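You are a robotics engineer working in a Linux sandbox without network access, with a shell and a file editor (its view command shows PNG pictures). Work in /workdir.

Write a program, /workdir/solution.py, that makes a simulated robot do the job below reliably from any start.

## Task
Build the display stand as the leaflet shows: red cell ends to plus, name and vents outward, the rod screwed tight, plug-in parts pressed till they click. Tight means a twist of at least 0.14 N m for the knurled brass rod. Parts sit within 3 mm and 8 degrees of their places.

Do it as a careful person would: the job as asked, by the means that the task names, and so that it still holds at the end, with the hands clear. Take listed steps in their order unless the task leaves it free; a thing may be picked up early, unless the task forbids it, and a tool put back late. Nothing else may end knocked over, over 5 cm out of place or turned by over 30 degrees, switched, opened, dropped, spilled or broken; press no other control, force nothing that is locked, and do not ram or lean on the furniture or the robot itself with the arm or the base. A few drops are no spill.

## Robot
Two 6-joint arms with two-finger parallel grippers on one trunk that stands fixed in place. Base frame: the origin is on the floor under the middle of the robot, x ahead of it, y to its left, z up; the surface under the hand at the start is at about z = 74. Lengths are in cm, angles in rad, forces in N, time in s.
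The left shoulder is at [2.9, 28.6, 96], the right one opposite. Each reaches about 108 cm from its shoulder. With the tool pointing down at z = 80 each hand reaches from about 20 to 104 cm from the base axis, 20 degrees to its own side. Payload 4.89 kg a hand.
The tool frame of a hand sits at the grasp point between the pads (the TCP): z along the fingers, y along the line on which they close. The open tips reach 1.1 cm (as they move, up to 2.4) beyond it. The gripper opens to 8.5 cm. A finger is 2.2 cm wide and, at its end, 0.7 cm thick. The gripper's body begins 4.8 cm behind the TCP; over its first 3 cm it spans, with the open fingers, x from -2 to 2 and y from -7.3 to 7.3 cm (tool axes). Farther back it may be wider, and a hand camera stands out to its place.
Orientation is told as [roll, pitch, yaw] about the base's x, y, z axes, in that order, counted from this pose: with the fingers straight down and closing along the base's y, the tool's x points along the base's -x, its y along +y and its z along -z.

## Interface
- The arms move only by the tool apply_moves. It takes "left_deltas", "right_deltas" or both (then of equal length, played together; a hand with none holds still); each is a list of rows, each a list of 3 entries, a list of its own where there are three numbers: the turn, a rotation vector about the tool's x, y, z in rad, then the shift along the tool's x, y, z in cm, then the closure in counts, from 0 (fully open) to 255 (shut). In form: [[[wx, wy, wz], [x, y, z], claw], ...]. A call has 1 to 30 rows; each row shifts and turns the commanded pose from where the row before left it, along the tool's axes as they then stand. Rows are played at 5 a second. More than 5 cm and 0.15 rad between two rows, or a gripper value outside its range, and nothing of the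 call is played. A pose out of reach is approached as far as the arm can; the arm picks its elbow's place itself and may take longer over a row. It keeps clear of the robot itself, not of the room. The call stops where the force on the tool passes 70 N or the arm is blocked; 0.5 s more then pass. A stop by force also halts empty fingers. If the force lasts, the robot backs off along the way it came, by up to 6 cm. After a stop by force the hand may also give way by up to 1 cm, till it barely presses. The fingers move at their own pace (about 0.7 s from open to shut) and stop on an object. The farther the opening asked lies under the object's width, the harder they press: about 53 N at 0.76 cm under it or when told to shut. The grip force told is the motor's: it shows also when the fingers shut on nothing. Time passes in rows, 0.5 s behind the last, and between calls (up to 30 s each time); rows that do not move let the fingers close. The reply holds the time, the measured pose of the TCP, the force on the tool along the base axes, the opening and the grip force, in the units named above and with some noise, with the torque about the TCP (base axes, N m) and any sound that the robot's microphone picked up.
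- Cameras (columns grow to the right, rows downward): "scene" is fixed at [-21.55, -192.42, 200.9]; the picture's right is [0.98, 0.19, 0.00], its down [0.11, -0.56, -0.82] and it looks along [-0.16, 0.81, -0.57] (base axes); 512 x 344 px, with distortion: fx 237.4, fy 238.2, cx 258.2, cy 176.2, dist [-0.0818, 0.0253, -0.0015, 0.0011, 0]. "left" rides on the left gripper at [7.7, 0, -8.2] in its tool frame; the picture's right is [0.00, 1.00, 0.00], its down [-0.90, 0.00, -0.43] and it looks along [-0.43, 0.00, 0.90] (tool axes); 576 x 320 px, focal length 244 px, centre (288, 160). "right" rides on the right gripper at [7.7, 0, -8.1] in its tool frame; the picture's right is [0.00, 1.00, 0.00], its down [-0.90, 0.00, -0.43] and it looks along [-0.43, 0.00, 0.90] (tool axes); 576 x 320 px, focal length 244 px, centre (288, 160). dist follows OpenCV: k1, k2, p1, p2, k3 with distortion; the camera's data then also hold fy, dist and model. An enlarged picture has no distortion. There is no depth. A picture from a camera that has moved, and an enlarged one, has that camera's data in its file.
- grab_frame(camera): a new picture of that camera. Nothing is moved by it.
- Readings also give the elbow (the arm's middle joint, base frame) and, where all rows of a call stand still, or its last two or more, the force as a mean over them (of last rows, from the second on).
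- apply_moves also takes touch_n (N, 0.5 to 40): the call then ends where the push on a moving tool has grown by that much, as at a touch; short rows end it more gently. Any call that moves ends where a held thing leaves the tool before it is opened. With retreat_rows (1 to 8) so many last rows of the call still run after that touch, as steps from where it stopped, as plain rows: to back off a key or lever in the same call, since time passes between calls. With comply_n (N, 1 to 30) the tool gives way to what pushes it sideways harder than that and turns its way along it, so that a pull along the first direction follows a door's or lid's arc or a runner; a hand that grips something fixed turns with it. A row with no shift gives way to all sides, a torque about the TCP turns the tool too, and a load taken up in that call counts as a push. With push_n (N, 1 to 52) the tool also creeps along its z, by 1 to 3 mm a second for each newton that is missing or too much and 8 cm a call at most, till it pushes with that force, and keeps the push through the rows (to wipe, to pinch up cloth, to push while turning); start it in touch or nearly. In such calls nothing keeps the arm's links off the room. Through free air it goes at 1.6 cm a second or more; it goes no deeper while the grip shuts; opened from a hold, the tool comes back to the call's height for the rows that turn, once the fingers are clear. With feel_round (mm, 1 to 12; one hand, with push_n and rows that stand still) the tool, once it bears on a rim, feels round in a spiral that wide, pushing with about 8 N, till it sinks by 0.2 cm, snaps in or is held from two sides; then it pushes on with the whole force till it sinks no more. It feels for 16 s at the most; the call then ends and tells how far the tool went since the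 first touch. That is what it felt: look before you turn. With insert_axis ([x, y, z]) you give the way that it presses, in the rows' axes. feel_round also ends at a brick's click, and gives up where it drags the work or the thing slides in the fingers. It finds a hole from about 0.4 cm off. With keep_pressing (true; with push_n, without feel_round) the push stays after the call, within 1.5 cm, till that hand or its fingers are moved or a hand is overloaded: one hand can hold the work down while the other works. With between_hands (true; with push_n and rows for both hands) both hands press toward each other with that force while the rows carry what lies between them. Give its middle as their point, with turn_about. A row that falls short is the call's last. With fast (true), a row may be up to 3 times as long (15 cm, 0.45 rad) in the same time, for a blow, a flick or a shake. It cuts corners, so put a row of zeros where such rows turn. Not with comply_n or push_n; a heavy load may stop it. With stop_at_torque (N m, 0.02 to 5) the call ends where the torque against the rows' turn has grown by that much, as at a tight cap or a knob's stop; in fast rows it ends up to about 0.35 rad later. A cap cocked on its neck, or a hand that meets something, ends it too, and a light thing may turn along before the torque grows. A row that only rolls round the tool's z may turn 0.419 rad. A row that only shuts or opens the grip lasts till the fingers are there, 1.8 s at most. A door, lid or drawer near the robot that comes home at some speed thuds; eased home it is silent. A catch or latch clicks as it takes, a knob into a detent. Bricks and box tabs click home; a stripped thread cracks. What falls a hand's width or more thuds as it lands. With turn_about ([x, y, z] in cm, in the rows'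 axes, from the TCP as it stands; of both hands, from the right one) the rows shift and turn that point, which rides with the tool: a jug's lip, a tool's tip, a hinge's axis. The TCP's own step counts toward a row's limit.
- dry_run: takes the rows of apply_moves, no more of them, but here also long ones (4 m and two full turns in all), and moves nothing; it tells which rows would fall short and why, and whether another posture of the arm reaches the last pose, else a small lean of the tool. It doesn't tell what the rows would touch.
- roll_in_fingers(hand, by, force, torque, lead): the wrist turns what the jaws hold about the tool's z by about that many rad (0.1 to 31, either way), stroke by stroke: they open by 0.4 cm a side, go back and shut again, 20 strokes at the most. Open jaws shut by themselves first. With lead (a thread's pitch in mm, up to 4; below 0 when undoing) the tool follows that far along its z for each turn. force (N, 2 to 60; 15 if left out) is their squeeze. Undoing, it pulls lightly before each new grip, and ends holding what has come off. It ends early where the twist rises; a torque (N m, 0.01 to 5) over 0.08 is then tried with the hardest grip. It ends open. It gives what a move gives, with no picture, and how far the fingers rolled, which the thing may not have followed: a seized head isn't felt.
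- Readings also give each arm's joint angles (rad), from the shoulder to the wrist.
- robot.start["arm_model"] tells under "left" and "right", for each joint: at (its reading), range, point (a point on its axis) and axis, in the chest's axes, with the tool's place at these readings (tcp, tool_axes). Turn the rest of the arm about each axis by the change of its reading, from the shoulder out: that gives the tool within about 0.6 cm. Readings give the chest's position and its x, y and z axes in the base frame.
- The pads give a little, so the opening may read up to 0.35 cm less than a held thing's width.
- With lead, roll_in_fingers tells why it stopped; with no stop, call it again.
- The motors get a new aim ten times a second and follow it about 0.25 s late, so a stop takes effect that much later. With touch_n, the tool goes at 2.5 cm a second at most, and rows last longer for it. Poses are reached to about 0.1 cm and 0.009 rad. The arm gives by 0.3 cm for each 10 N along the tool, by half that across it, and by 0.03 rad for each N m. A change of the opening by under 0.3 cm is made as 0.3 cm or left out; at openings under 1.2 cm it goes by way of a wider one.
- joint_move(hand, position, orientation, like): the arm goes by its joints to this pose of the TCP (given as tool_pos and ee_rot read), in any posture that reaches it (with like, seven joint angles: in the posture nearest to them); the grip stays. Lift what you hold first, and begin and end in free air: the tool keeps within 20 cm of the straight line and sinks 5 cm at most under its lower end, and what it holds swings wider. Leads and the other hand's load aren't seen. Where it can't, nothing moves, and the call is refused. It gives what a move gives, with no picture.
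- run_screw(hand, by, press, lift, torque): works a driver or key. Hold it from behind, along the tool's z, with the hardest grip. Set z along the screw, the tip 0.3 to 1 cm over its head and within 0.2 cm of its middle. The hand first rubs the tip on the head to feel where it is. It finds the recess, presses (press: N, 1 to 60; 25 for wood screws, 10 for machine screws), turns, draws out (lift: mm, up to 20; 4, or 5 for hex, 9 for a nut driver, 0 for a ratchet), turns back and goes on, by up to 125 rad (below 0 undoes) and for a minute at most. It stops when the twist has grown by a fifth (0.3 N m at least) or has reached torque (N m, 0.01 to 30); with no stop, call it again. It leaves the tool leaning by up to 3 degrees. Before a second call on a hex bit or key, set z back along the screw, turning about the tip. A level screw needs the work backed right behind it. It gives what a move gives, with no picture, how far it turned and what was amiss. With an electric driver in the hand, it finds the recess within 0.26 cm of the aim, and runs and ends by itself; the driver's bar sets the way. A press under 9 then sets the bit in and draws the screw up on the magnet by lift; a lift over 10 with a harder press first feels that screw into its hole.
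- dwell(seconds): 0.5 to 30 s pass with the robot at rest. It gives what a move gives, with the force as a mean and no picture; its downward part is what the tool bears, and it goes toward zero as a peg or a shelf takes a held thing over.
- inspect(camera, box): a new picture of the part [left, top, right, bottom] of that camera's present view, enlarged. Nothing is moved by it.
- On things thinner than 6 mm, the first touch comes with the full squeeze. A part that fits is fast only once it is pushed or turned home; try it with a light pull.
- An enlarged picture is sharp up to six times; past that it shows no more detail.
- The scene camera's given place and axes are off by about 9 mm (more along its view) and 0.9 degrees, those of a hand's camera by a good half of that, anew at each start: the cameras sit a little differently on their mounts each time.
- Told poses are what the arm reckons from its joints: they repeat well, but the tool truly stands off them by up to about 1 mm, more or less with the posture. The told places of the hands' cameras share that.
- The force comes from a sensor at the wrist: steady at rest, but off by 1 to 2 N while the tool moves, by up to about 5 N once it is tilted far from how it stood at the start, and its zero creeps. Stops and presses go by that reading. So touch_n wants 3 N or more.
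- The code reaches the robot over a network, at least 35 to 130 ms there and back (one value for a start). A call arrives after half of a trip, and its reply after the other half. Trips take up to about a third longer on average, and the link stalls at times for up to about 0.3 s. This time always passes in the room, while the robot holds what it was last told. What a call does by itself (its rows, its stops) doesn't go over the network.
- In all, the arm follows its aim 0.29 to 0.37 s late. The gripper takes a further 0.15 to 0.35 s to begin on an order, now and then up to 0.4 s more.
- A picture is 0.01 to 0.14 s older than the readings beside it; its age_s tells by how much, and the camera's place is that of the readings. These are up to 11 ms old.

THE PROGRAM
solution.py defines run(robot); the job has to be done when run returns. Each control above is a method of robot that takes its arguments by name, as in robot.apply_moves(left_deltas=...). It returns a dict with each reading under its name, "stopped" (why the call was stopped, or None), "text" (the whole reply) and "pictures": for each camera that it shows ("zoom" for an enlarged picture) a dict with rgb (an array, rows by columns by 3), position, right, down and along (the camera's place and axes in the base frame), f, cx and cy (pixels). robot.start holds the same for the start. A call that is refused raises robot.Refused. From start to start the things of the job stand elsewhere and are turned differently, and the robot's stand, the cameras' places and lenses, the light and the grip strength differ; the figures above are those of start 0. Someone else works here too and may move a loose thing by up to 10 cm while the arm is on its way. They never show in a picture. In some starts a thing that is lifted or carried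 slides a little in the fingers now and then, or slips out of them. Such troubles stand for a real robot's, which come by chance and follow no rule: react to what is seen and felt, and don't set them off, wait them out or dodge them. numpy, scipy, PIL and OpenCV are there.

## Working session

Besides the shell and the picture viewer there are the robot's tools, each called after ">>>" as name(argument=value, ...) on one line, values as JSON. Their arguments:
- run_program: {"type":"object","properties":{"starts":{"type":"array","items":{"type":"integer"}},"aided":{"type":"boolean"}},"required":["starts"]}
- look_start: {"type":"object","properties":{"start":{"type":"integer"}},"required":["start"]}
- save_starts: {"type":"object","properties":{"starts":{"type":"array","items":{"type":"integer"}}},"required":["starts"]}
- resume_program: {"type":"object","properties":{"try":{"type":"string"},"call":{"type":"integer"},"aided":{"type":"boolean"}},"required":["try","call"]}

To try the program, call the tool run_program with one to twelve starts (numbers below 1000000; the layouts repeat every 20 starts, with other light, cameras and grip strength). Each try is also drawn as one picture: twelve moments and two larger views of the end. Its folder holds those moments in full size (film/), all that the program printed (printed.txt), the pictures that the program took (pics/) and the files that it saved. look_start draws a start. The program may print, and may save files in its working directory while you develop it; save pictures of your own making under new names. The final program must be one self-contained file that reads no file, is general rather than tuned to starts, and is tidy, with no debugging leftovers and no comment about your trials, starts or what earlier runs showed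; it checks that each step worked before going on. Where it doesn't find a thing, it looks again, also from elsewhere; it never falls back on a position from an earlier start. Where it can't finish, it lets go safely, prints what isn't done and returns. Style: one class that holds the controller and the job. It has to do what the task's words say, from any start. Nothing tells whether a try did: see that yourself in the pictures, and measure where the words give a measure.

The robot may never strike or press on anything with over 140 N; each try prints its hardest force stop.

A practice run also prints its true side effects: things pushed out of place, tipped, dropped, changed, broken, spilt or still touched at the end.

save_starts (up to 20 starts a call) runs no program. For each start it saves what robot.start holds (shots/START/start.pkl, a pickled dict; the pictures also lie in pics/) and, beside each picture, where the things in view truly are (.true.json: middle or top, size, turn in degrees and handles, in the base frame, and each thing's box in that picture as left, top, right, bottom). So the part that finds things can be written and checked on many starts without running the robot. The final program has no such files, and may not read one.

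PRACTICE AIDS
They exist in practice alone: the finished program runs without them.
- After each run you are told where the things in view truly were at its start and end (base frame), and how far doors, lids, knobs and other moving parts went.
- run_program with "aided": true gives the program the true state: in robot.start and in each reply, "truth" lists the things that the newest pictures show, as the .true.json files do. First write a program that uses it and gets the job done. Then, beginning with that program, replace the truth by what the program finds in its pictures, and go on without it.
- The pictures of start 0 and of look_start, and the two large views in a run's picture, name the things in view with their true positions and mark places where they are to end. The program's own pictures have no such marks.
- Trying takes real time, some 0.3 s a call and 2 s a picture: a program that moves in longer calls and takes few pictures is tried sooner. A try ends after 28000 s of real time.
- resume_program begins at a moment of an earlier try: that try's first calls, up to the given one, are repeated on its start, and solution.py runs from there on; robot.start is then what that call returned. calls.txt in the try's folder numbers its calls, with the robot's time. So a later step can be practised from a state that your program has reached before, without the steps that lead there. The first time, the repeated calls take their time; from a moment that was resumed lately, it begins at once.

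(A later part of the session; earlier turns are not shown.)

```bash
cd /workdir/dev && cat models.py
```

```text
# The kit, in cm. The stand's frame lies under the middle of its floor, with the front at -x and the cells at +y.
# A part's frame lies under its middle as it stands when seated; a cell's lies in its middle, red end to -y.
BOARD = ((-13.5, 18.5), (-40.0, 40.0))
BOARD_THICK = 0.9
TABLE = 74.0
OPEN = 8.53
HANDS = ("left", "right")
LEAST_BEND = 0.3
NEAREST = 40.0
APPROACH = 4.5
LIFT = 4.0
# Headings and pitches of a hand from which to take pictures, the plainest first.
ATTITUDES = sorted(product((0, -0.8, 0.8, -1.6, 1.6, -2.4, 2.4), (0, -0.3, 0.35, -0.6, 0.7)), key=lambda pair: abs(pair[0]) + abs(pair[1]))
LENS_PLAY = np.array([0.5, 0.5, 0.5, 0.015, 0.015, 0.015, 0.01])
DOWN = np.diag([-1.0, 1.0, -1.0])
UNDER = frame(turn=np.pi * X)
ALONG = frame(turn=np.pi / 2 * X)
LEAFLET = prism([(21, -0.9), (41, -0.9), (33.5, 26)], -23, 23, "white", ALONG)
LABEL = box((-13.5, -11), (26, 39), (0, 0), "wood")
RACK = {"name panel": (5, 25.5), "vent panel": (10, 25.5), "left panel": (15, 31), "right panel": (15, 19.5)}
KINDS = {"weight": "weight", "front cell": "cell", "back cell": "cell", "dimmer": "dimmer", "relay": "relay",
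         "name panel": "long panel", "vent panel": "long panel", "left panel": "end panel", "right panel": "end panel",
         "lid": "lid", "flange": "flange", "rod": "rod", "knob": "knob", "head": "head"}
# The colours by which each kind is spotted, with the size of such a patch; the least mistakable kinds come first.
SIGNS = {"lid": ("brown", 3.0), "relay": ("orange", 0.8), "cell": ("green", 0.8), "head": ("red", 1.0),
         "dimmer": ("green", 0.5), "flange": ("brass", 1.8), "rod": ("brass", 0.7),
         "weight": ("grey", 2.2), "knob": ("white", 1.4), "long panel": ("wood", 3.0), "end panel": ("wood", 3.0)}
# The directions that may point up when a part lies loose.
RESTS = {"lid": [Z], "relay": [Z, Y], "cell": [Z], "head": [Z, X], "flange": [Z], "rod": [(1, 0, -0.1), Z], "weight": [Z],
         "dimmer": [(1, 0, -0.33), (-1, 0, -0.33), (0, -1, -0.22), (0, 1, -0.7), Z], "knob": [Z, X],
         "long panel": [Z, X], "end panel": [Z, X]}
SPINS = [frame(turn=step * np.pi / 12 * Z) for step in range(24)]
SYMMETRIES = {"weight": SPINS + [frame((0, 0, 1.61), np.pi * X) @ spin for spin in SPINS], "dimmer": SPINS[:1],
              "cell": [frame(turn=step * np.pi / 24 * Y) for step in range(48)], "relay": SPINS[::12], "long panel": SPINS[:1],
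              "end panel": SPINS[::12], "lid": SPINS[:1], "flange": SPINS, "rod": SPINS, "knob": SPINS, "head": SPINS}
# Ways to hold a part: the line on which the fingers close, the width there, a point between the pads, how far the
# tips may reach past it (the best first), and the most that the hand may lean if it is to seat the part so.
HOLDS = {
    "weight": [(X, 3.98, (0, 0, 0.8), (0.3, 0.1, -0.1), 0.7)],
    "cell": [(X, 1.42, (0, 0, 0), (0.5, 0.35, 0.2), 0.3)],
    "dimmer": [(X, 1.92, (0, 1.3, 1.3), (0.6, 0.3), 0.3),
               *[(axis, 0.88, (0, 1.3, z), (0.2, 0.0), -1) for axis in (X, Y) for z in (3.1, 3.4)]],
    "relay": [(X, 1.5, (0, 0, 0.8), (0.45, 0.2, 0.0), 0.45), (Y, 1.9, (0, 0, 0.8), (0.45, 0.2, 0.0, -0.15, -0.3), 0.45)],
    "long panel": [(X, 0.6, (0, 0, 3.4), (1.0, 0.6), 0.45)],
    "end panel": [(X, 0.6, (0, 0, 3.5), (0.6, 0.3), 0.45)],
    "lid": [(axis, 4.74, (0, 0, 1.2), (0.45, 0.25, 0.05, -0.1), 0.45) for axis in (X, Y)],
    "flange": [(X, 3.4, (0, 0, 0.5), (0.33, 0.15, 0.0), 0.3)],
    "rod": [(X, 1.02, (0, 0, 5.5), (2.0, 1.0), 0.01), *[(X, 1.02, (0, 0, z), (0.2, 0.0), -1) for z in (3.5, 4.5)]],
    "knob": [(X, 2.3, (0, 0, 0.8), (0.5, 0.3, 0.1, -0.15), 0.3)],
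    "head": [(X, 2.4, (0, 0, 0.85), (0.55, 0.3, 0.1, -0.15), 0.45)],
}
# Where each part belongs: what carries it, its pose there, and how far above that it first meets something.
SEATS = {
    "weight": ("stand", frame((0, 0, 1)), 8.05),
    "front cell": ("stand", frame((-1.9, 5.5, 2.1)), 1.1),
    "back cell": ("stand", frame((1.9, 5.5, 2.1)), 1.1),
    "dimmer": ("stand", frame((0, -6, 1.4)), 0.7),
    "relay": ("dimmer", frame((0, -1.5, 0.4)), 0.55),
    "name panel": ("stand", frame((-4.8, 0, 1)), 4.4),
    "vent panel": ("stand", frame((4.8, 0, 1)), 4.4),
    "left panel": ("stand", frame((0, 9.6, 1), np.pi / 2 * Z), 4.4),
    "right panel": ("stand", frame((0, -9.6, 1), np.pi / 2 * Z), 4.4),
    "lid": ("stand", frame((0, 0, 5.4)), 3.65),
    "flange": ("stand", frame((0, 0, 7.2)), 1.85),
    "rod": ("stand", frame((0, 0, 8.3)), 0.75),
    "knob": ("stand", frame((0, -4.7, 6.0)), 0.8),
    "head": ("stand", frame((0, 0, 17.3)), 0.75),
}
LOOKALIKES = {"relay": Rotation.create_group("O").as_matrix(), "lid": [np.pi * Z], "knob": [np.pi * X], "flange": [np.pi * X]}


@lru_cache(None)
def stand_shape():
    solids = [box((-5.7, 5.7), (-10.5, 10.5), (0, 1), "brown"), box((-5.7, -5.2), (-2, 2), (1, 1), "wood"),
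              box((-0.6, 0.6), (2.7, 3.9), (1, 1), "red"), box((-1.5, 1.5), (-8.6, -3.4), (1, 1.4), "black"),
              box((-0.6, 0.6), (-4.97, -4.42), (1.4, 2.05), "brass"), drum(0.39, 1, 8.75, "brass"),
              drum(0.35, 8.75, 9.03, "brass", taper=0.75)]
    post = [((4.4, 5.7), (9.2, 10.5)), ((5.145, 5.7), (8.7, 9.2)), ((3.9, 4.455), (8.7, 9.2)),
            ((3.9, 4.4), (9.945, 10.5)), ((3.9, 4.4), (9.2, 9.255))]
    for side in (-1, 1):
        solids += [box(side * np.array(xs), end * np.array(ys), (1, 5.4), "brown") for xs, ys in post for end in (-1, 1)]
        holder = frame((1.9 * side, 5.5, 0))
        solids.append(box((-1.1, 1.1), (-2.9, 2.9), (1, 1.4), "black", holder))
        for end in (-1, 1):
            solids.append(box((-0.49, 0.49), (2.57 * end, 2.87 * end), (1.4, 2.5), "black", holder))
            solids += [box((0.78 * clip, 1.05 * clip), (1.6 * end, 2.2 * end), (1.4, 2.15), "black", holder) for clip in (-1, 1)]
    return shape(solids, 0.25)


def fixture_points():
    """The cradle's pegs, the rack's feet, the board's rim and the room that the leaflet takes behind it."""
    solids = [box((x - 0.3, x + 0.3), (y - 0.3, y + 0.3), (0, 0.6), "wood") for x in (-3.95, -6.05, -8.45, -10.55) for y in (22.1, 25.9)]
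    solids += [box((x + 0.36 * side, x + 0.96 * side), (y + 2.2 * end, y + 3.4 * end), (0, 0.95), "wood")
               for x, y in RACK.values() for side in (-1, 1) for end in (-1, 1)]
    rim = rims(box(*BOARD, (0, 0), "board"), 0.4)
    return np.concatenate([skin(solid, 0.3)[:, :3] for solid in solids] + [skin(LEAFLET, 1.5)[:, :3], rim[:, :3]])


@lru_cache(None)
def part_shapes():
    def hole(radius, height, y=0.0):
        return drum(radius, height, height, "black", frame((0, y, 0)))

    def bore(radius):
        return drum(radius, 0, 0, "black", UNDER)

    def panel(length):
        return shape([box((-0.3, 0.3), (-length / 2, length / 2), (0, 4.4), "wood")], 0.2)

    boss = [(2.37, -1.8), (2.37, 1.8), (1.8, 2.37), (-1.8, 2.37), (-2.37, 1.8), (-2.37, -1.8), (-1.8, -2.37), (1.8, -2.37)]
    shaft = frame((0, 1.3, 0))
    return {
        "weight": shape([drum(1.99, 0, 1.5, "grey"), drum(1.99, 1.5, 1.61, "grey", taper=0.955), hole(0.45, 1.61), bore(0.45)], 0.15),
        "cell": shape([drum(0.705, -2.42, 1.04, "green", ALONG), drum(0.71, 1.04, 2.38, "red", ALONG)], 0.12),
        "dimmer": shape([box((-1.98, 1.98), (-2.8, 2.8), (0, 0.165), "green"), box((-0.96, 0.96), (0.41, 2.19), (0.165, 2.05), "steel"),
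                         drum(0.62, 2.05, 2.3, "brass", shaft), drum(0.44, 2.3, 4.58, "steel", shaft),
                         drum(0.29, 4.58, 5.37, "steel", shaft), box((-0.76, 0.76), (-2.5, -0.5), (0.165, 0.4), "black"),
                         box((-0.19, 0.19), (-2.0, -1.0), (0.4, 0.92), "brass"),
                         box((-0.62, 0.62), (-1.63, -0.97), (0, 0), "black", UNDER)], 0.12),
        "relay": shape([box((-0.75, 0.75), (-0.95, 0.95), (0, 1.59), "orange"),
                        box((-0.23, 0.23), (-0.53, 0.53), (0, 0), "orange", UNDER)], 0.08),
        "long panel": panel(18.2),
        "end panel": panel(8.7),
        "lid": shape([box((-5.7, 5.7), (-10.5, 10.5), (0, 0.6), "wood"), prism(boss, 0.6, 1.8, "brown"),
                      hole(0.46, 1.8), hole(0.53, 0.6, -4.7)], 0.25),
        "flange": shape([drum(1.7, 0, 0.92, "brass"), hole(0.45, 1.12), bore(0.45)], 0.12),
        "rod": shape([drum(1.28, 0, 1.55, "brass"), drum(0.51, 1.55, 9.0, "brass"), drum(0.29, 9.0, 9.73, "brass"), bore(0.42)], 0.15),
        "knob": shape([drum(1.15, 0, 1.6, "white"), bore(0.34)], 0.1),
        "head": shape([drum(1.2, 0, 1.67, "black"), drum(0.9, 1.67, 1.8, "red")], 0.1),
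    }


def finger_reach(width):
    """How far the finger tips stand beyond the TCP at an opening."""
    return np.sqrt(5.715 ** 2 - (width / 2 - 0.6) ** 2) - 3.265


@lru_cache(None)
def gripper(width):
    """The hand's solids in the tool frame: the pads first, then their backs, the links, the body and the camera."""
    half, tip = width / 2, finger_reach(width)
    profile = frame(turn=np.c_[Y, Z, X])
    link = np.array([(half + 0.1, tip - 3.75), (0.3, -8.2), (6.4 + 0.1 * half, -8.2), (6.4 + 0.15 * half, -6.3),
                     (half + 3.2, tip - 4.9), (half + 1.5, tip - 3.75)], np.float32)
    solids = [box((-1.1, 1.1), (side * half, side * (half + 0.67)), (tip - 3.75, tip), "black") for side in (-1, 1)]
    solids += [box((-0.8, 0.8), (side * half, side * (half + 1.35)), (tip - 3.75, tip - 0.6), "black") for side in (-1, 1)]
    solids += [prism(cv2.convexHull(link * np.float32([side, 1]))[:, 0], -2.0, 2.0, "black", profile) for side in (-1, 1)]
    return solids + [box((-2, 2), (-3, 3), (-10, -4.7), "black"), drum(4.2, -22, -9.6, "black", sides=10),
                     box((-5.9, -3), (-2, 2), (-12.6, -8.1), "black"), box((6.4, 10.3), (-2.2, 2.2), (-12.2, -8.1), "black"),
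                     box((3, 7), (-1, 1), (-13, -10.3), "black")]


@lru_cache(None)
def grasps(kind):
    """Every pose of the tool in a part's frame from which it can be held, the plainest first."""
    found = []
    for axis, width, point, bites, most in HOLDS[kind]:
        for (rank, bite), lean, side in product(enumerate(bites), np.radians(np.arange(-70, 71, 5)), (1, -1)):
            along = turned(axis, lean) @ -Z
            if side > 0 or len(SYMMETRIES[kind]) == 1:
                place = point + (bite - finger_reach(width)) * along
                found.append(Record(pose=frame(place, np.c_[np.cross(side * axis, along), side * axis, along]), width=width,
                                    seats=abs(lean) <= most, cost=0.12 * rank + 0.5 * abs(lean)))
    return sorted(found, key=lambda grasp: grasp.cost)
```

```bash
cd /workdir/dev && cat ctrl.py plan.py
```

```text
class StandBuilder:
    """Controller and job: finds the kit's parts with the hand cameras and assembles the display stand."""

    def __init__(self, robot):
        self.robot, self.reply = robot, robot.start
        self.aim = {hand: self.tool(hand) for hand in HANDS}
        self.claw = {hand: 0 for hand in HANDS}
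        self.arms = {hand: self.arm_geometry(hand) for hand in HANDS}
        self.lens = {hand: np.zeros(7) for hand in HANDS}
        self.cast = {hand: np.zeros(3) for hand in HANDS}
        self.shapes = {"stand": stand_shape(), **part_shapes()}
        self.chance = np.random.default_rng(0)
        self.stand = frame((0, 0, TABLE + BOARD_THICK))
        self.stands = {}
        self.hand = None
        self.held = None
        self.fixtures = np.r_[fixture_points(), self.shapes["stand"].cloud]
        self.cloth = np.zeros((0, 3))
        self.parts = {name: Record(name=name, kind=kind, body=self.shapes[kind], pose=None, seated=False) for name, kind in KINDS.items()}
        self.mount = {hand: inverse(self.aim[hand]) @ self.told_camera(robot.start["pictures"][hand]) for hand in HANDS}

    # ---- Arms

    def tool(self, hand):
        turn = Rotation.from_euler("xyz", self.reply[hand + "_ee_rot"]).as_matrix()
        return frame(self.reply[hand + "_tool_pos"], turn @ DOWN)

    def width(self, hand):
        return self.reply[hand + "_width"]

    def arm_geometry(self, hand):
        model = self.robot.start["arm_model"][hand]
        chest = frame(self.reply["chest position"], np.transpose(self.reply["chest axes"]))
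        return Record(at=np.array(model["at"]), limits=np.array(model["range"]), points=carry(chest, model["point"]),
                      axes=unit(np.array(model["axis"]) @ chest[:3, :3].T), tool=self.tool(hand))

    def posture(self, hand, tool):
        """The joint angles and link corners with which an arm reaches a tool pose, or None."""
        arm = self.arms[hand]
        points, axes, pitch_axis = arm.points, arm.axes, arm.axes[1]
        length = (arm.tool[:3, 3] - points[5]) @ arm.tool[:3, 2]
        home, wrist = [pose[:3, 3] - length * pose[:3, 2] - points[0] for pose in (arm.tool, tool)]
        aside = home @ pitch_axis / np.hypot(*wrist[:2])
        if abs(aside) > 0.7:
            return None
        pan = angle(axes[0], pitch_axis, turned(Z, np.arccos(aside)) @ wrist)
        back = turned(axes[0], -pan)
        x, z = back @ tool[:3, 0], back @ tool[:3, 2]
        hinge = np.cross(pitch_axis, z) * np.sign(np.cross(pitch_axis, arm.tool[:3, 2]) @ axes[5])
        pitch = angle(pitch_axis, axes[5], hinge)
        swing = turned(pitch_axis, pitch)
        second, first = [points[0] + back @ wrist + swing @ (points[i] - points[0] - home) for i in (5, 4)]
        upper, fore, span = [link - pitch_axis * (link @ pitch_axis)
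                             for link in (points[3] - points[1], points[4] - points[3], first - points[1])]
        cosine = (span @ span - upper @ upper - fore @ fore) / (2 * np.sqrt((upper @ upper) * (fore @ fore)))
        if abs(cosine) > np.cos(LEAST_BEND):
            return None
        bend = np.arccos(cosine) - angle(pitch_axis, upper, fore)
        lift = angle(pitch_axis, upper + turned(pitch_axis, bend) @ fore, span)
        nod = angle(axes[5], arm.tool[:3, 2], swing.T @ z)
        roll = angle(axes[6], arm.tool[:3, 0], turned(axes[5], -nod) @ swing.T @ x)
        joints = arm.at + [pan, lift, 0, bend, (pitch - lift - bend) * (axes[4] @ pitch_axis), nod, roll]
        middle = arm.limits.mean(1)
        joints = middle + (joints - middle + np.pi) % (2 * np.pi) - np.pi
        margin = np.minimum(joints - arm.limits[:, 0], arm.limits[:, 1] - joints)
        if np.delete(margin, 2).min() < 0.1 or abs(np.sin(joints[5])) < 0.35:
            return None
        elbow = points[1] + turned(pitch_axis, lift) @ (points[3] - points[1])
        corners = (np.array([elbow, first, second]) - points[0]) @ back
        return Record(joints=joints, corners=np.r_[corners, [wrist]] + points[0])

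    def attitude(self, hand, joints):
        """The tool's axes at these joint angles."""
        arm = self.arms[hand]
        turn = np.eye(3)
        for axis, by in zip(arm.axes, joints - arm.at):
            turn = turn @ turned(axis, by)
        return turn @ arm.tool[:3, :3]

    def line(self, hand, start, end, stride=4.0):
        """Tool poses, one a row, along a straight line; the tool turns the way that its joints allow."""
        turn = rotvec(inverse(start) @ end)
        ends = [self.posture(hand, pose) for pose in (start, end)] if np.linalg.norm(turn) > 0.5 else [None]
        count = max(2, int(np.ceil(np.linalg.norm(end[:3, 3] - start[:3, 3]) / stride * 1.2)))
        while True:
            shares = np.arange(1, count + 1) / count
            shares -= 0.2 * np.sin(2 * np.pi * shares) / (2 * np.pi) * (1 + 3 * (count < 5))
            turns = [self.attitude(hand, ends[0].joints + share * (ends[1].joints - ends[0].joints)) if all(ends)
                     else start[:3, :3] @ turned(turn, share) for share in shares]
            poses = [frame(start[:3, 3] + share * (end[:3, 3] - start[:3, 3]), turn)
                     for share, turn in zip(shares, turns)][:-1] + [end]
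            steps = [inverse(a) @ b for a, b in zip([start] + poses, poses)]
            excess = max(max(np.linalg.norm(rotvec(step)) / 0.145, np.linalg.norm(step[:3, 3]) / 4.9) for step in steps)
            if excess < 1:
                return poses
            count = max(count + 1, int(count * excess))

    def play(self, hand, poses, **options):
        """Play tool poses as rows. True if all of them were played."""
        for first in range(0, len(poses), 30):
            rows, start = [], self.aim[hand]
            for pose in poses[first:first + 30]:
                step = inverse(self.aim[hand]) @ pose
                rows.append([rotvec(step).tolist(), step[:3, 3].tolist(), self.claw[hand]])
                self.aim[hand] = pose
            self.reply = self.robot.apply_moves(**{hand + "_deltas": rows}, **options)
            if self.reply["stopped"]:
                self.aim[hand] = self.tool(hand)
                return False
        return True

    def move(self, hand, end, stride=4.0, **options):
        return self.play(hand, self.line(hand, self.aim[hand], end, stride) + [end], **options)

    # ---- Pictures

    @staticmethod
    def told_camera(shot):
        left, _, right = np.linalg.svd(np.c_[shot["right"], shot["down"], shot["along"]])
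        return frame(shot["position"], left @ right)

    def view(self, hand, shot):
        """A picture with its camera's data, and its colours balanced on the board or the table."""
        image = cv2.GaussianBlur(shot["rgb"].astype(np.float32), (0, 0), 0.8)
        view = Record(hand=hand, image=image, told=self.told_camera(shot), told_focal=shot["f"], width=self.width(hand),
                      centre=np.array([shot["cx"], shot["cy"]]), grain=1.5)
        view.tool = view.told @ inverse(self.mount[hand])
        self.correct(view, self.lens[hand])
        tones = tone(image)
        some = tones[::4, ::4].reshape(-1, 3)
        for name in ("board", "table"):
            offsets = some - tone(SWATCHES[name][0])
            near = np.abs(offsets[:, 1:] - self.cast[hand][1:]).max(1) < 0.16
            if near.mean() > 0.08:
                self.cast[hand] = np.median(offsets[near], 0)
                break
        cells = np.int32(np.clip((tones - self.cast[hand] - TONE_LOW) / TONE_STEP + 0.5, 0, np.subtract(TONE_CELLS, 1)))
        fingers = cv2.dilate(silhouette(view, self.screens(view)[0][0], view.tool), np.ones((round(view.focal / 25) | 1,) * 2))
        cells = np.where(fingers, -1, np.ravel_multi_index(np.moveaxis(cells, -1, 0), TONE_CELLS))
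        view.tones, view.level = np.pad(cells, 1, constant_values=-1), self.cast[hand][0]
        return view

    @staticmethod
    def correct(view, lens):
        view.pose, view.focal = view.told @ frame(lens[:3], lens[3:6]), view.told_focal * (1 + lens[6])

    def camera(self, hand, tool):
        """What a hand's camera would be at a tool pose."""
        shot = self.robot.start["pictures"][hand]
        view = Record(told=tool @ self.mount[hand], told_focal=shot["f"], centre=np.array([shot["cx"], shot["cy"]]),
                      size=np.array(shot["rgb"].shape[1::-1]))
        self.correct(view, self.lens[hand])
        return view

    def enlarged(self, hand, middle, zoom):
        size = self.camera(hand, self.aim[hand]).size
        half = size / 2 / zoom
        middle = np.clip(middle, half, size - half)
        return self.robot.inspect(camera=hand, box=np.r_[middle - half, middle + half].tolist())["pictures"]["zoom"]

    def close_up(self, hand, points, margin=8):
        """An enlarged picture that holds the given points."""
        camera = self.camera(hand, self.tool(hand))
        pixels = np.clip(project(camera, points), 0, camera.size)
        zoom = np.clip((camera.size / (np.ptp(pixels, axis=0) + 2 * margin)).min(), 1.05, 5)
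        return self.view(hand, self.enlarged(hand, (pixels.min(0) + pixels.max(0)) / 2, zoom))

    def panorama(self, hand):
        """The camera's whole view at twice its size, put together from four enlarged pictures."""
        size = self.camera(hand, self.aim[hand]).size
        return self.stitched([self.view(hand, self.enlarged(hand, size * [column, row], 2))
                              for row in (0.25, 0.75) for column in (0.25, 0.75)])

    @staticmethod
    def stitched(tiles):
        def joined(pieces):
            return np.vstack([np.hstack(pieces[:2]), np.hstack(pieces[2:])])

        view = tiles[0]
        view.image = joined([tile.image * np.float32(np.exp(view.level - tile.level)) for tile in tiles])
        view.tones = np.pad(joined([tile.tones[1:-1, 1:-1] for tile in tiles]), 1, constant_values=-1)
        return view

    # ---- Planning

    def obstacles(self, but=None):
        """Points on all that stands about, but for one part."""
        known = [part for part in self.parts.values() if part.pose is not None and part is not but]
        return np.concatenate([carry(self.stand, self.fixtures), self.cloth] + [carry(part.pose, part.body.cloud) for part in known])

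    def room(self, tool, width, cloud, load=None):
        """The least gap that a hand and its load leave to the ground and the obstacles, beyond a small margin."""
        solids = gripper(round(width, 1))
        margins = np.where(np.arange(len(solids)) < 4, 0.08, 0.45)
        corners = carry(tool, np.concatenate([solid.corners for solid in solids]))
        least = (corners[:, 2] - self.ground(corners) - np.repeat(margins, [len(solid.corners) for solid in solids])).min()
        if least < 0:
            return least
        local = carry(inverse(tool), cloud)
        near = local[(np.abs(local - [2.2, 0, -10]) < [9.7, 9.2, 14]).all(1)]
        for solid, margin in zip(solids, margins):
            least = min(least, gap(solid, near).min(initial=9) - margin)
        if load:
            local = carry(inverse(load.grip), local)
            near = local[np.linalg.norm(local - load.part.body.middle, axis=1) < load.part.body.radius + 2]
            corners = carry(tool @ load.grip, load.part.body.corners)
            least = min(least, (corners[:, 2] - self.ground(corners)).min(), *[gap(solid, near).min(initial=9) for solid in load.part.body.solids])
        return min(least, 1.5)

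    def reaches(self, hand, tool, cloud):
        """Whether an arm can take a pose with its forearm and wrist well clear of everything."""
        posture = self.posture(hand, tool)
        if not posture:
            return False
        links = np.concatenate([np.linspace(a, b, 4) for a, b in zip(posture.corners, posture.corners[1:])])
        tall = cloud[cloud[:, 2] > links[:, 2].min() - 9]
        return links[:, 2].min() > self.stand[2, 3] + 10 and (np.linalg.norm(tall[:, None] - links, axis=2) > 8.5).all()

    def route(self, hand, goal):
        """Tool poses that lead clear of everything to a goal: straight if possible, else over the top."""
        start, cloud, width = self.aim[hand], self.obstacles(), max(self.width(hand), OPEN * (1 - self.claw[hand] / 255))
        need = min(1.2, *[self.room(tool, width, cloud, self.held) - 0.1 for tool in (start, goal)])
        low = min(start[2, 3], goal[2, 3])
        for inward, rise in product((0, 8, 18), (0, 4, 8, 12, 17, 23, 30)):
            stops = [start]
            for tool in (start, goal) if rise else ():
                above = raised(tool, max(0, low + rise - tool[2, 3]))
                stops.append(frame(-inward * unit(tool[:3, 3] * [1, 1, 0]) * (not self.posture(hand, above))) @ above)
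            stops.append(goal)
            poses = [pose for a, b in zip(stops, stops[1:]) if not np.allclose(a, b) for pose in self.line(hand, a, b)]
            if all(self.reaches(hand, pose, cloud) and self.room(pose, width, cloud, self.held) > need for pose in poses[:-1]):
                return poses + [goal]
        return None

    def vantage(self, hand, points, eye, attitudes=ATTITUDES):
        """A tool pose that puts the camera at the eye with the points in view, or None."""
        cloud, best, most = self.obstacles(), None, 0.6
        for yaw, pitch in attitudes:
            turn = turned(Z, yaw) @ turned(Y, pitch) @ DOWN
            tool = frame(eye - turn @ self.mount[hand][:3, 3], turn)
            camera = self.camera(hand, tool)
            seen = (np.abs(project(camera, points) - camera.centre) < camera.centre * 0.97).all(1)
            seen &= ~hidden(gripper(OPEN)[:6], carry(inverse(tool), points), self.mount[hand][:3, 3], 0.4)
            if seen.mean() > most and self.reaches(hand, tool, cloud) and self.room(tool, OPEN, cloud) > 1.2:
                best, most = tool, seen.mean() + 0.1
        return best

    def access(self, hand, part, pose, grasp, cloud, rise, enough=np.inf):
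        """The best way to have a part in a grasp at a pose: with room to come and go, empty and loaded, or None."""
        tools = pose @ np.array(SYMMETRIES[part.kind]) @ grasp.pose
        costs = 1.5 * (1 + tools[:, 2, 2]) + 0.06 * (1 + tools[:, 0, 0]) + 3 * tools[:, 2, 1] ** 2
        best, whole = None, np.r_[cloud, carry(pose, part.body.cloud)]
        for tool, cost in [(tools[i], costs[i]) for i in np.argsort(costs)]:
            if cost >= enough or tool[2, 2] > -0.3 or abs(tool[2, 1]) > 0.5:
                continue
            checks = [(tool, grasp.width + 0.8, cloud), (tool, grasp.width, cloud)]
            checks += [(backed(tool, by), grasp.width + 0.8, whole) for by in (0, 1.5, 3, APPROACH)]
            checks += [(raised(tool, by), grasp.width, cloud) for by in np.linspace(1.5, rise, 3)]
            rooms = list(takewhile(lambda room: room > 0, (self.room(*check) for check in checks)))
            if len(rooms) < len(checks):
                continue
            cost += 0.3 * np.exp(-min(rooms[:2] + rooms[-3:]) / 0.3)
            if cost < enough and all(self.reaches(hand, each, cloud) for each in (tool, backed(tool, APPROACH), raised(tool, rise))):
                best, enough = Record(tool=tool, cost=cost), cost
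        return best

    def transfer(self, hand, part, source, target, seating, known=None):
        """The best grasp with which a hand can move a part from one pose to another, or None."""
        cloud, best, known = self.obstacles(part), None, {} if known is None else known
        cloud = [cloud[np.linalg.norm(cloud[:, :2] - pose[:2, 3], axis=1) < 45] for pose in (source, target)]
        for number, grasp in enumerate(grasps(part.kind)):
            enough = best.cost - grasp.cost if best else np.inf
            if enough <= 0 or (seating and not grasp.seats):
                continue
            if number not in known:
                known[number] = self.access(hand, part, source, grasp, cloud[0], LIFT)
            take = known[number]
            rise = SEATS[part.name][2] + 2.5 if seating else LIFT
            give = take and self.access(hand, part, target, grasp, cloud[1], rise, enough - take.cost)
            if give:
                best = Record(hand=hand, grasp=grasp, take=take.tool, give=give.tool, seating=seating, rise=rise,
                              cost=grasp.cost + take.cost + give.cost)
        return best

    def free_spots(self, part):
        """Level places with room around them, the handiest first."""
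        grid = carry(self.stand, [(x, y, 0) for x in np.arange(-30, 16, 2) for y in np.arange(-40, 41, 2)])
        ring = (part.body.radius + 0.5) * np.array([X, -X, Y, -Y]) * (0.5 if part.kind == "rod" else 1)
        heights = np.array([self.ground(grid + offset) for offset in ring])
        grid[:, 2] = heights[0]
        cloud = self.obstacles(part)
        space = cKDTree(cloud[cloud[:, 2] > self.stand[2, 3] + 0.1, :2]).query(grid[:, :2])[0] - part.body.radius
        cost = 0.08 * np.linalg.norm(grid - carry(self.stand, -12 * X), axis=1) + 0.05 * np.linalg.norm(grid - part.pose[:3, 3], axis=1)
        order = np.argsort(cost - np.minimum(space, 8))
        spots = []
        for spot in grid[order][((np.ptp(heights, axis=0) == 0) & (space > 1) & (grid[:, 0] > NEAREST))[order]]:
            if all(np.linalg.norm(spot - other) > 9 for other in spots):
                spots.append(spot)
        return spots[:4]

    def next_step(self, hand, part, source, depth):
        """A transfer that seats a part, or sets it down so that it can be seated after at most so many more."""
        if depth == 0:
            return self.transfer(hand, part, source, self.seat(part), True)
        up = source[2, :3]
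        rests = [Z] + [rest for rest in unit(np.array(RESTS[part.kind], float)) if depth > 1 and rest @ up > 0.9]
        if part.kind == "rod" and depth > 1:
            rests.append(unit(unit(up * [1, 1, 0]) - 0.1 * Z))
        known = {}
        for spot, rest in product(self.free_spots(part), rests[depth > 1:]):
            steps = []
            for spin in SPINS[::2 if len(SYMMETRIES[part.kind]) < 24 or rest[2] < 0.9 or part.kind == "cell" else 24]:
                turn = spin[:3, :3] @ Rotation.align_vectors(Z, rest)[0].as_matrix()
                target = self.rested(part.body, frame(spot - turn @ part.body.middle, turn)[None])[0]
                steps.append((self.transfer(hand, part, source, target, False, known), target))
            for step, target in sorted([pair for pair in steps if pair[0]], key=lambda pair: pair[0].cost):
                if any(self.next_step(each, part, target, depth - 1) for each in sorted(HANDS, key=lambda each: each != hand)):
                    return step
        return None

    def plan(self, part):
        """The first transfer on the shortest way to a part's seat, or None."""
        side = carry(inverse(self.stand), part.pose[:3, 3])[1]
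        for depth, hand in product(range(3), HANDS[::1 if side > 0 else -1]):
            step = self.next_step(hand, part, part.pose, depth)
            if step:
                return step
        return None

    def seat(self, part):
        host, pose, _ = SEATS[part.name]
        return (self.stand if host == "stand" else self.parts[host].pose) @ pose
```

```bash
cd /workdir/dev && cat see.py
```

```text
    # ---- Seeing

    def ground(self, points):
        """The height of the board or the table under the points."""
        local = carry(inverse(self.stand), points)
        inside = np.all([(local[..., i] > low) & (local[..., i] < high) for i, (low, high) in enumerate(BOARD)], 0)
        return self.stand[2, 3] - BOARD_THICK * ~inside

    def rested(self, body, poses):
        """The poses, lowered or raised till the body touches the ground."""
        points = body.cloud[::1 + len(body.cloud) // 150] @ poses[:, :3, :3].transpose(0, 2, 1) + poses[:, None, :3, 3]
        poses[:, 2, 3] -= (points[..., 2] - self.ground(points)).min(1)
        return poses

    def search(self, body, views, seeds, shift, turn, resting=False, rounds=10, keep=10):
        """Climb from the best seeds to the poses whose colours fit the views best. Gives poses and merits, best first."""
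        def merit(poses):
            total = sum(evidence(body, poses, view)[0] for view in views) / len(views)
            middles = poses[:, :3] @ np.r_[body.middle, 1]
            return total / body.shown.sum(1).mean() - resting * 0.1 * (middles[:, 2] - self.stand[2, 3]) / body.radius

        poses = self.rested(body, seeds) if resting else seeds
        poses = poses[np.argsort(-merit(poses))[:keep]]
        for size in 0.75 ** np.arange(rounds):
            noise = self.chance.normal(size=(len(poses), 30, 6)) * np.r_[shift, turn] * size
            noise *= self.chance.random(noise.shape) < 0.6
            noise[:, 0] = 0
            tried = np.repeat(poses, 30, 0)
            middles = tried[:, :3] @ np.r_[body.middle, 1] + noise.reshape(-1, 6)[:, :3]
            tried[:, :3, :3] = Rotation.from_rotvec(noise.reshape(-1, 6)[:, 3:]).as_matrix() @ tried[:, :3, :3]
            tried[:, :3, 3] = middles - tried[:, :3, :3] @ body.middle
            merits = merit(self.rested(body, tried) if resting else tried).reshape(-1, 30)
            poses = tried[merits.argmax(1) + 30 * np.arange(len(poses))]
        order = np.argsort(-merits.max(1))
        return poses[order], merits.max(1)[order]

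    def screens(self, view):
        return [(gripper(round(view.width, 1))[:6], view.tool)]

    def fit(self, body, pose, views, play, reaches=(0.25, 0.15, 0.08, 0.05, 0.05), screens=(), lens=None, axes=np.eye(3)):
        """Move a body till its edges lie on those in the views. Play is how far it may be off, along and about the
        axes. With a lens, that is fitted too. Gives the pose and the share of its edges that were found."""
        change = np.r_[np.zeros(6), np.zeros(7) if lens is None else lens]
        basis = block_diag(axes, axes, np.eye(7))
        stiffness = basis * np.r_[play, LENS_PLAY * (1e-6 if lens is None else 1)] ** -2.0 @ basis.T
        middle, first, share = carry(pose, body.middle), pose, 0.0
        for reach in reaches:
            slopes, misses, clarity, weights, widths = [], [], [], [], []
            for view in views:
                index = outline(body, pose, view, [*screens, *self.screens(view)])
                if len(index) < 10:
                    continue
                points = carry(pose, body.points[index])
                local = carry(inverse(view.pose), points)
                span = max(2, round(reach * view.focal / np.median(local[:, 2])))
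                found, normals, weight = seek_edges(view, points, body.tangents[index] @ pose[:3, :3].T, span)
                offsets = (normals * local[:, :2]).sum(1) / local[:, 2]
                pull = np.c_[normals, -offsets] * view.focal / local[:, 2:]
                push = pull @ view.pose[:3, :3].T
                slopes.append(np.c_[push, np.cross(points - middle - change[:3], push), -pull, -np.cross(local, pull), offsets * view.focal])
                misses.append(((project(view, points) - found) * normals).sum(1))
                clarity.append(weight)
                weights.append(weight * min(1, 60 / len(index)))
                widths.append(np.full(len(index), 0.3 + span / 5))
            if not slopes:
                break
            slopes, misses, clarity, weights, widths = map(np.concatenate, (slopes, misses, clarity, weights, widths))
            step = np.zeros(13)
            for _ in range(6):
                trust = weights / (1 + ((misses + slopes @ step) / widths) ** 2) ** 1.5 / widths ** 2
                step = -np.linalg.solve(slopes.T @ (slopes * trust[:, None]) + stiffness, slopes.T @ (trust * misses) + stiffness @ change)
            change += step
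            share = np.mean((np.abs(misses + slopes @ step) < 0.6 + widths) * clarity)
            pose = frame(middle + change[:3], change[3:6]) @ frame(-middle) @ first
            if lens is not None:
                lens[:] = change[6:]
                for view in views:
                    self.correct(view, lens)
        return pose, share

    def patches(self, view, colour, size):
        """Where the view shows patches of a colour of about that size: points just above the ground."""
        cells = view.tones[1:-1, 1:-1]
        odds = np.where(cells >= 0, ODDS[COLOURS.index(colour), cells], -1)
        scale = size * view.focal / (view.pose[2, 3] - self.stand[2, 3])
        smooth = cv2.blur(odds, (round(scale) | 1,) * 2, borderType=cv2.BORDER_REPLICATE)
        count, _, stats, middles = cv2.connectedComponentsWithStats(np.uint8(smooth > max(0.0, smooth.max() - 0.9)))
        middles = middles[1:][np.argsort(-stats[1:, 4])[:8]]
        rays = np.c_[(middles - view.centre) / view.focal, np.ones(len(middles))] @ view.pose[:3, :3].T
        return view.pose[:3, 3] + rays * ((self.stand[2, 3] + 1 - view.pose[2, 3]) / rays[:, 2:])

    def calibrate(self, hand, views, pose):
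        """Fit a camera's mount and focal length, and the stand's pose, to views of the stand from several sides."""
        body, rows, places = self.shapes["stand"], [np.c_[np.zeros((3, 3)), 0.1 * np.eye(3)]], [np.zeros(3)]
        for view in views:
            guesses = self.search(body, [view], np.array([pose] * 5), [0.8, 0.8, 0.8], [0, 0, 0.02], rounds=12)[0]
            guess, _ = max((self.fit(body, guess, [view], [0.5, 0.5, 0.5, 0.01, 0.01, 0.02], (0.5, 0.3, 0.2, 0.1, 0.05))
                            for guess in guesses), key=lambda pair: pair[1])
            places.append(guess[:3, 3])
            rows.append(np.c_[np.eye(3), -view.told[:3, :3]])
        solved = np.linalg.lstsq(np.vstack(rows), np.concatenate(places), rcond=None)[0]
        self.lens[hand][:3] += solved[3:]
        for view in views:
            self.correct(view, self.lens[hand])
        return self.fit(body, frame(solved[:3], guess[:3, :3]), views, [0.5, 0.5, 0.5, 1e-4, 1e-4, 0.02],
                        (0.4, 0.3, 0.2, 0.12, 0.08, 0.05, 0.05), lens=self.lens[hand])

    def guesses(self, kind, views, spot, doubt):
        """Poses in which a loose part may lie near a spot, going by its colours: some for each way that it can rest."""
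        body, found = self.shapes[kind], []
        spots = spot + doubt * np.array([(x, y, 0) for x in (-1, 0, 1) for y in (-1, 0, 1)])
        for up in RESTS[kind]:
            turns = Rotation.from_rotvec(np.outer(np.arange(24) * np.pi / 12, Z)) * Rotation.align_vectors(Z, up)[0]
            seeds = np.tile(np.eye(4), (len(spots), len(turns), 1, 1))
            seeds[..., :3, :3] = turns.as_matrix()
            seeds[..., :3, 3] = spots[:, None] - turns.apply(body.middle)
            for tilt in (0, min(0.25, 0.8 / body.radius)):
                found += list(self.search(body, views, seeds.reshape(-1, 4, 4), [0.3 + doubt / 2] * 2 + [0], [tilt, tilt, 0.2], True, keep=4)[0][:2])
        return found

    def match(self, body, pose, views):
        """How well a body's colours fit the views at a pose, from -1 to 1."""
        right, shown = np.sum([evidence(body, pose[None], view) for view in views], 0)[:, 0]
        return right / max(shown, 0.3 * body.shown.sum(1).mean())

    @staticmethod
    def holes_seen(body, pose, views):
        """Above zero where a body's holes look dark in the views that should show them, below zero where they don't."""
        total = 0.0
        for view, hole in product(views, [solid for solid in body.solids if solid.flat]):
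            middle, eye = hole.corners.mean(0), carry(inverse(pose), view.pose[:3, 3])
            if unit(eye - middle) @ hole.normals[-1] > 0.25 and not hidden(body.solids, middle[None], eye)[0]:
                inside, around = [brightness(view, carry(pose, middle + size * (hole.corners - middle))) for size in (0.5, 1.5)]
                total += np.clip(around - inside, 0, 0.25) - 0.1
        return total

    def rated(self, body, pose, views, reaches=(0.25, 0.15, 0.08, 0.05, 0.05)):
        """A loose body's pose fitted to the edges, after how well it then explains the views: about 1 is good."""
        pose, share = self.fit(body, pose, views, [0.2, 0.2, 0.2, 0.1, 0.1, 0.1], reaches)
        hover = abs(self.rested(body, pose[None].copy())[0, 2, 3] - pose[2, 3])
        rating = share + 0.4 * self.match(body, pose, views) - max(0, hover - 0.25) + 0.02 * pose[2, 2]
        return Record(pose=pose, rating=rating)

    def identify(self, kind, views, spot):
        """The pose of a loose part from close views, with its rating."""
        body = self.shapes[kind]
        best = max((self.rated(body, pose, views) for pose in self.guesses(kind, views, spot, 0.15 * body.radius)), key=lambda found: found.rating)
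        alike = [best.pose @ frame(body.middle, turn) @ frame(-body.middle) for turn in [0 * Z, *LOOKALIKES.get(kind, [])]]
        return max((self.rated(body, pose, views, (0.15, 0.08, 0.05, 0.04)) for pose in alike),
                   key=lambda found: found.rating + self.holes_seen(body, found.pose, views))

    @staticmethod
    def blank(view, solids, pose):
        """Take what is explained out of a view."""
        covered = cv2.dilate(silhouette(view, solids, pose), np.ones((round(view.focal / 150) | 1,) * 2))
        view.tones[1:-1, 1:-1][covered > 0] = -1

    @staticmethod
    def cells_at(view, points):
        column, row = np.clip(project(view, points) + 1, 0, np.subtract(view.tones.shape[::-1], 1)).astype(int).T
        return view.tones[row, column]

    def spot_stand(self, views):
        body, found = self.shapes["stand"], []
        for spot in thinned(np.concatenate([self.patches(view, "brown", 5) for view in views]), 4):
            seeds = np.array([frame(spot + [x, y, -1], heading * Z) for x in (-3, 0, 3) for y in (-6, -3, 0, 3, 6) for heading in (-0.5, 0, 0.5)])
            poses, merits = self.search(body, views, seeds, [1.5, 1.5, 0], [0, 0, 0.15], keep=2)
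            found.append((merits[0], poses[0]))
        pose = max(found, key=lambda pair: pair[0], default=(0, None))[1]
        return pose if pose is not None and self.match(body, pose, views) > 0.3 else None

    def spot(self, kind, views):
        """Where wide views may show a loose part of a kind: poses with their merits, the likeliest first."""
        body, spots, found = self.shapes[kind], [], []
        for spot in np.concatenate([self.patches(view, *SIGNS[kind]) for view in views]):
            local = carry(inverse(self.stand), spot)
            if (np.abs(local[:2] + [5, 0]) < [40, 62]).all() and all(np.linalg.norm(spot - other) > 1.5 for other in spots):
                spots.append(spot)
        for spot in spots:
            ring = spot + body.radius * 0.7 * np.array([0 * X, X, -X, Y, -Y])
            seen = [np.mean(self.cells_at(view, ring) >= 0) / np.linalg.norm(view.pose[:3, 3] - spot) for view in views]
            near = [views[i] for i in np.argsort(seen)[::-1][:3] if seen[i] > 0]
            for pose in self.guesses(kind, near, spot, min(1.2, 0.3 * body.radius)) if near else []:
                if self.match(body, pose, near) > -0.2:
                    found.append(self.rated(body, pose, near, (0.4, 0.3, 0.2)))
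                    found[-1].rating *= max(np.mean(self.cells_at(view, carry(pose, body.skin)) >= 0) for view in near) ** 0.5
        return sorted(found, key=lambda each: -each.rating)

    def spot_cloth(self, views):
        """Points on top of any heap of cloth beside the board."""
        grid = np.stack(np.meshgrid(np.arange(-40, 45, 1.0), np.arange(-80, 80, 1.0), 0.0, indexing="ij"), -1)
        points = carry(self.stand, grid.reshape(-1, 3))
        cells = np.array([self.cells_at(view, points) for view in views])
        odds = np.where(cells >= 0, ODDS[COLOURS.index("cloth"), cells], np.inf).min(0)
        cloth = np.uint8((odds > 0) & np.isfinite(odds) & (self.ground(points) < self.stand[2, 3])).reshape(grid.shape[:2])
        cloth = cv2.morphologyEx(cv2.morphologyEx(cloth, cv2.MORPH_CLOSE, np.ones((3, 3))), cv2.MORPH_OPEN, np.ones((3, 3)))
        heights = np.minimum(1.6 * cv2.distanceTransform(cloth, cv2.DIST_L2, 3), 14).ravel()
        return (points + np.outer(heights, Z))[heights > 0]
```

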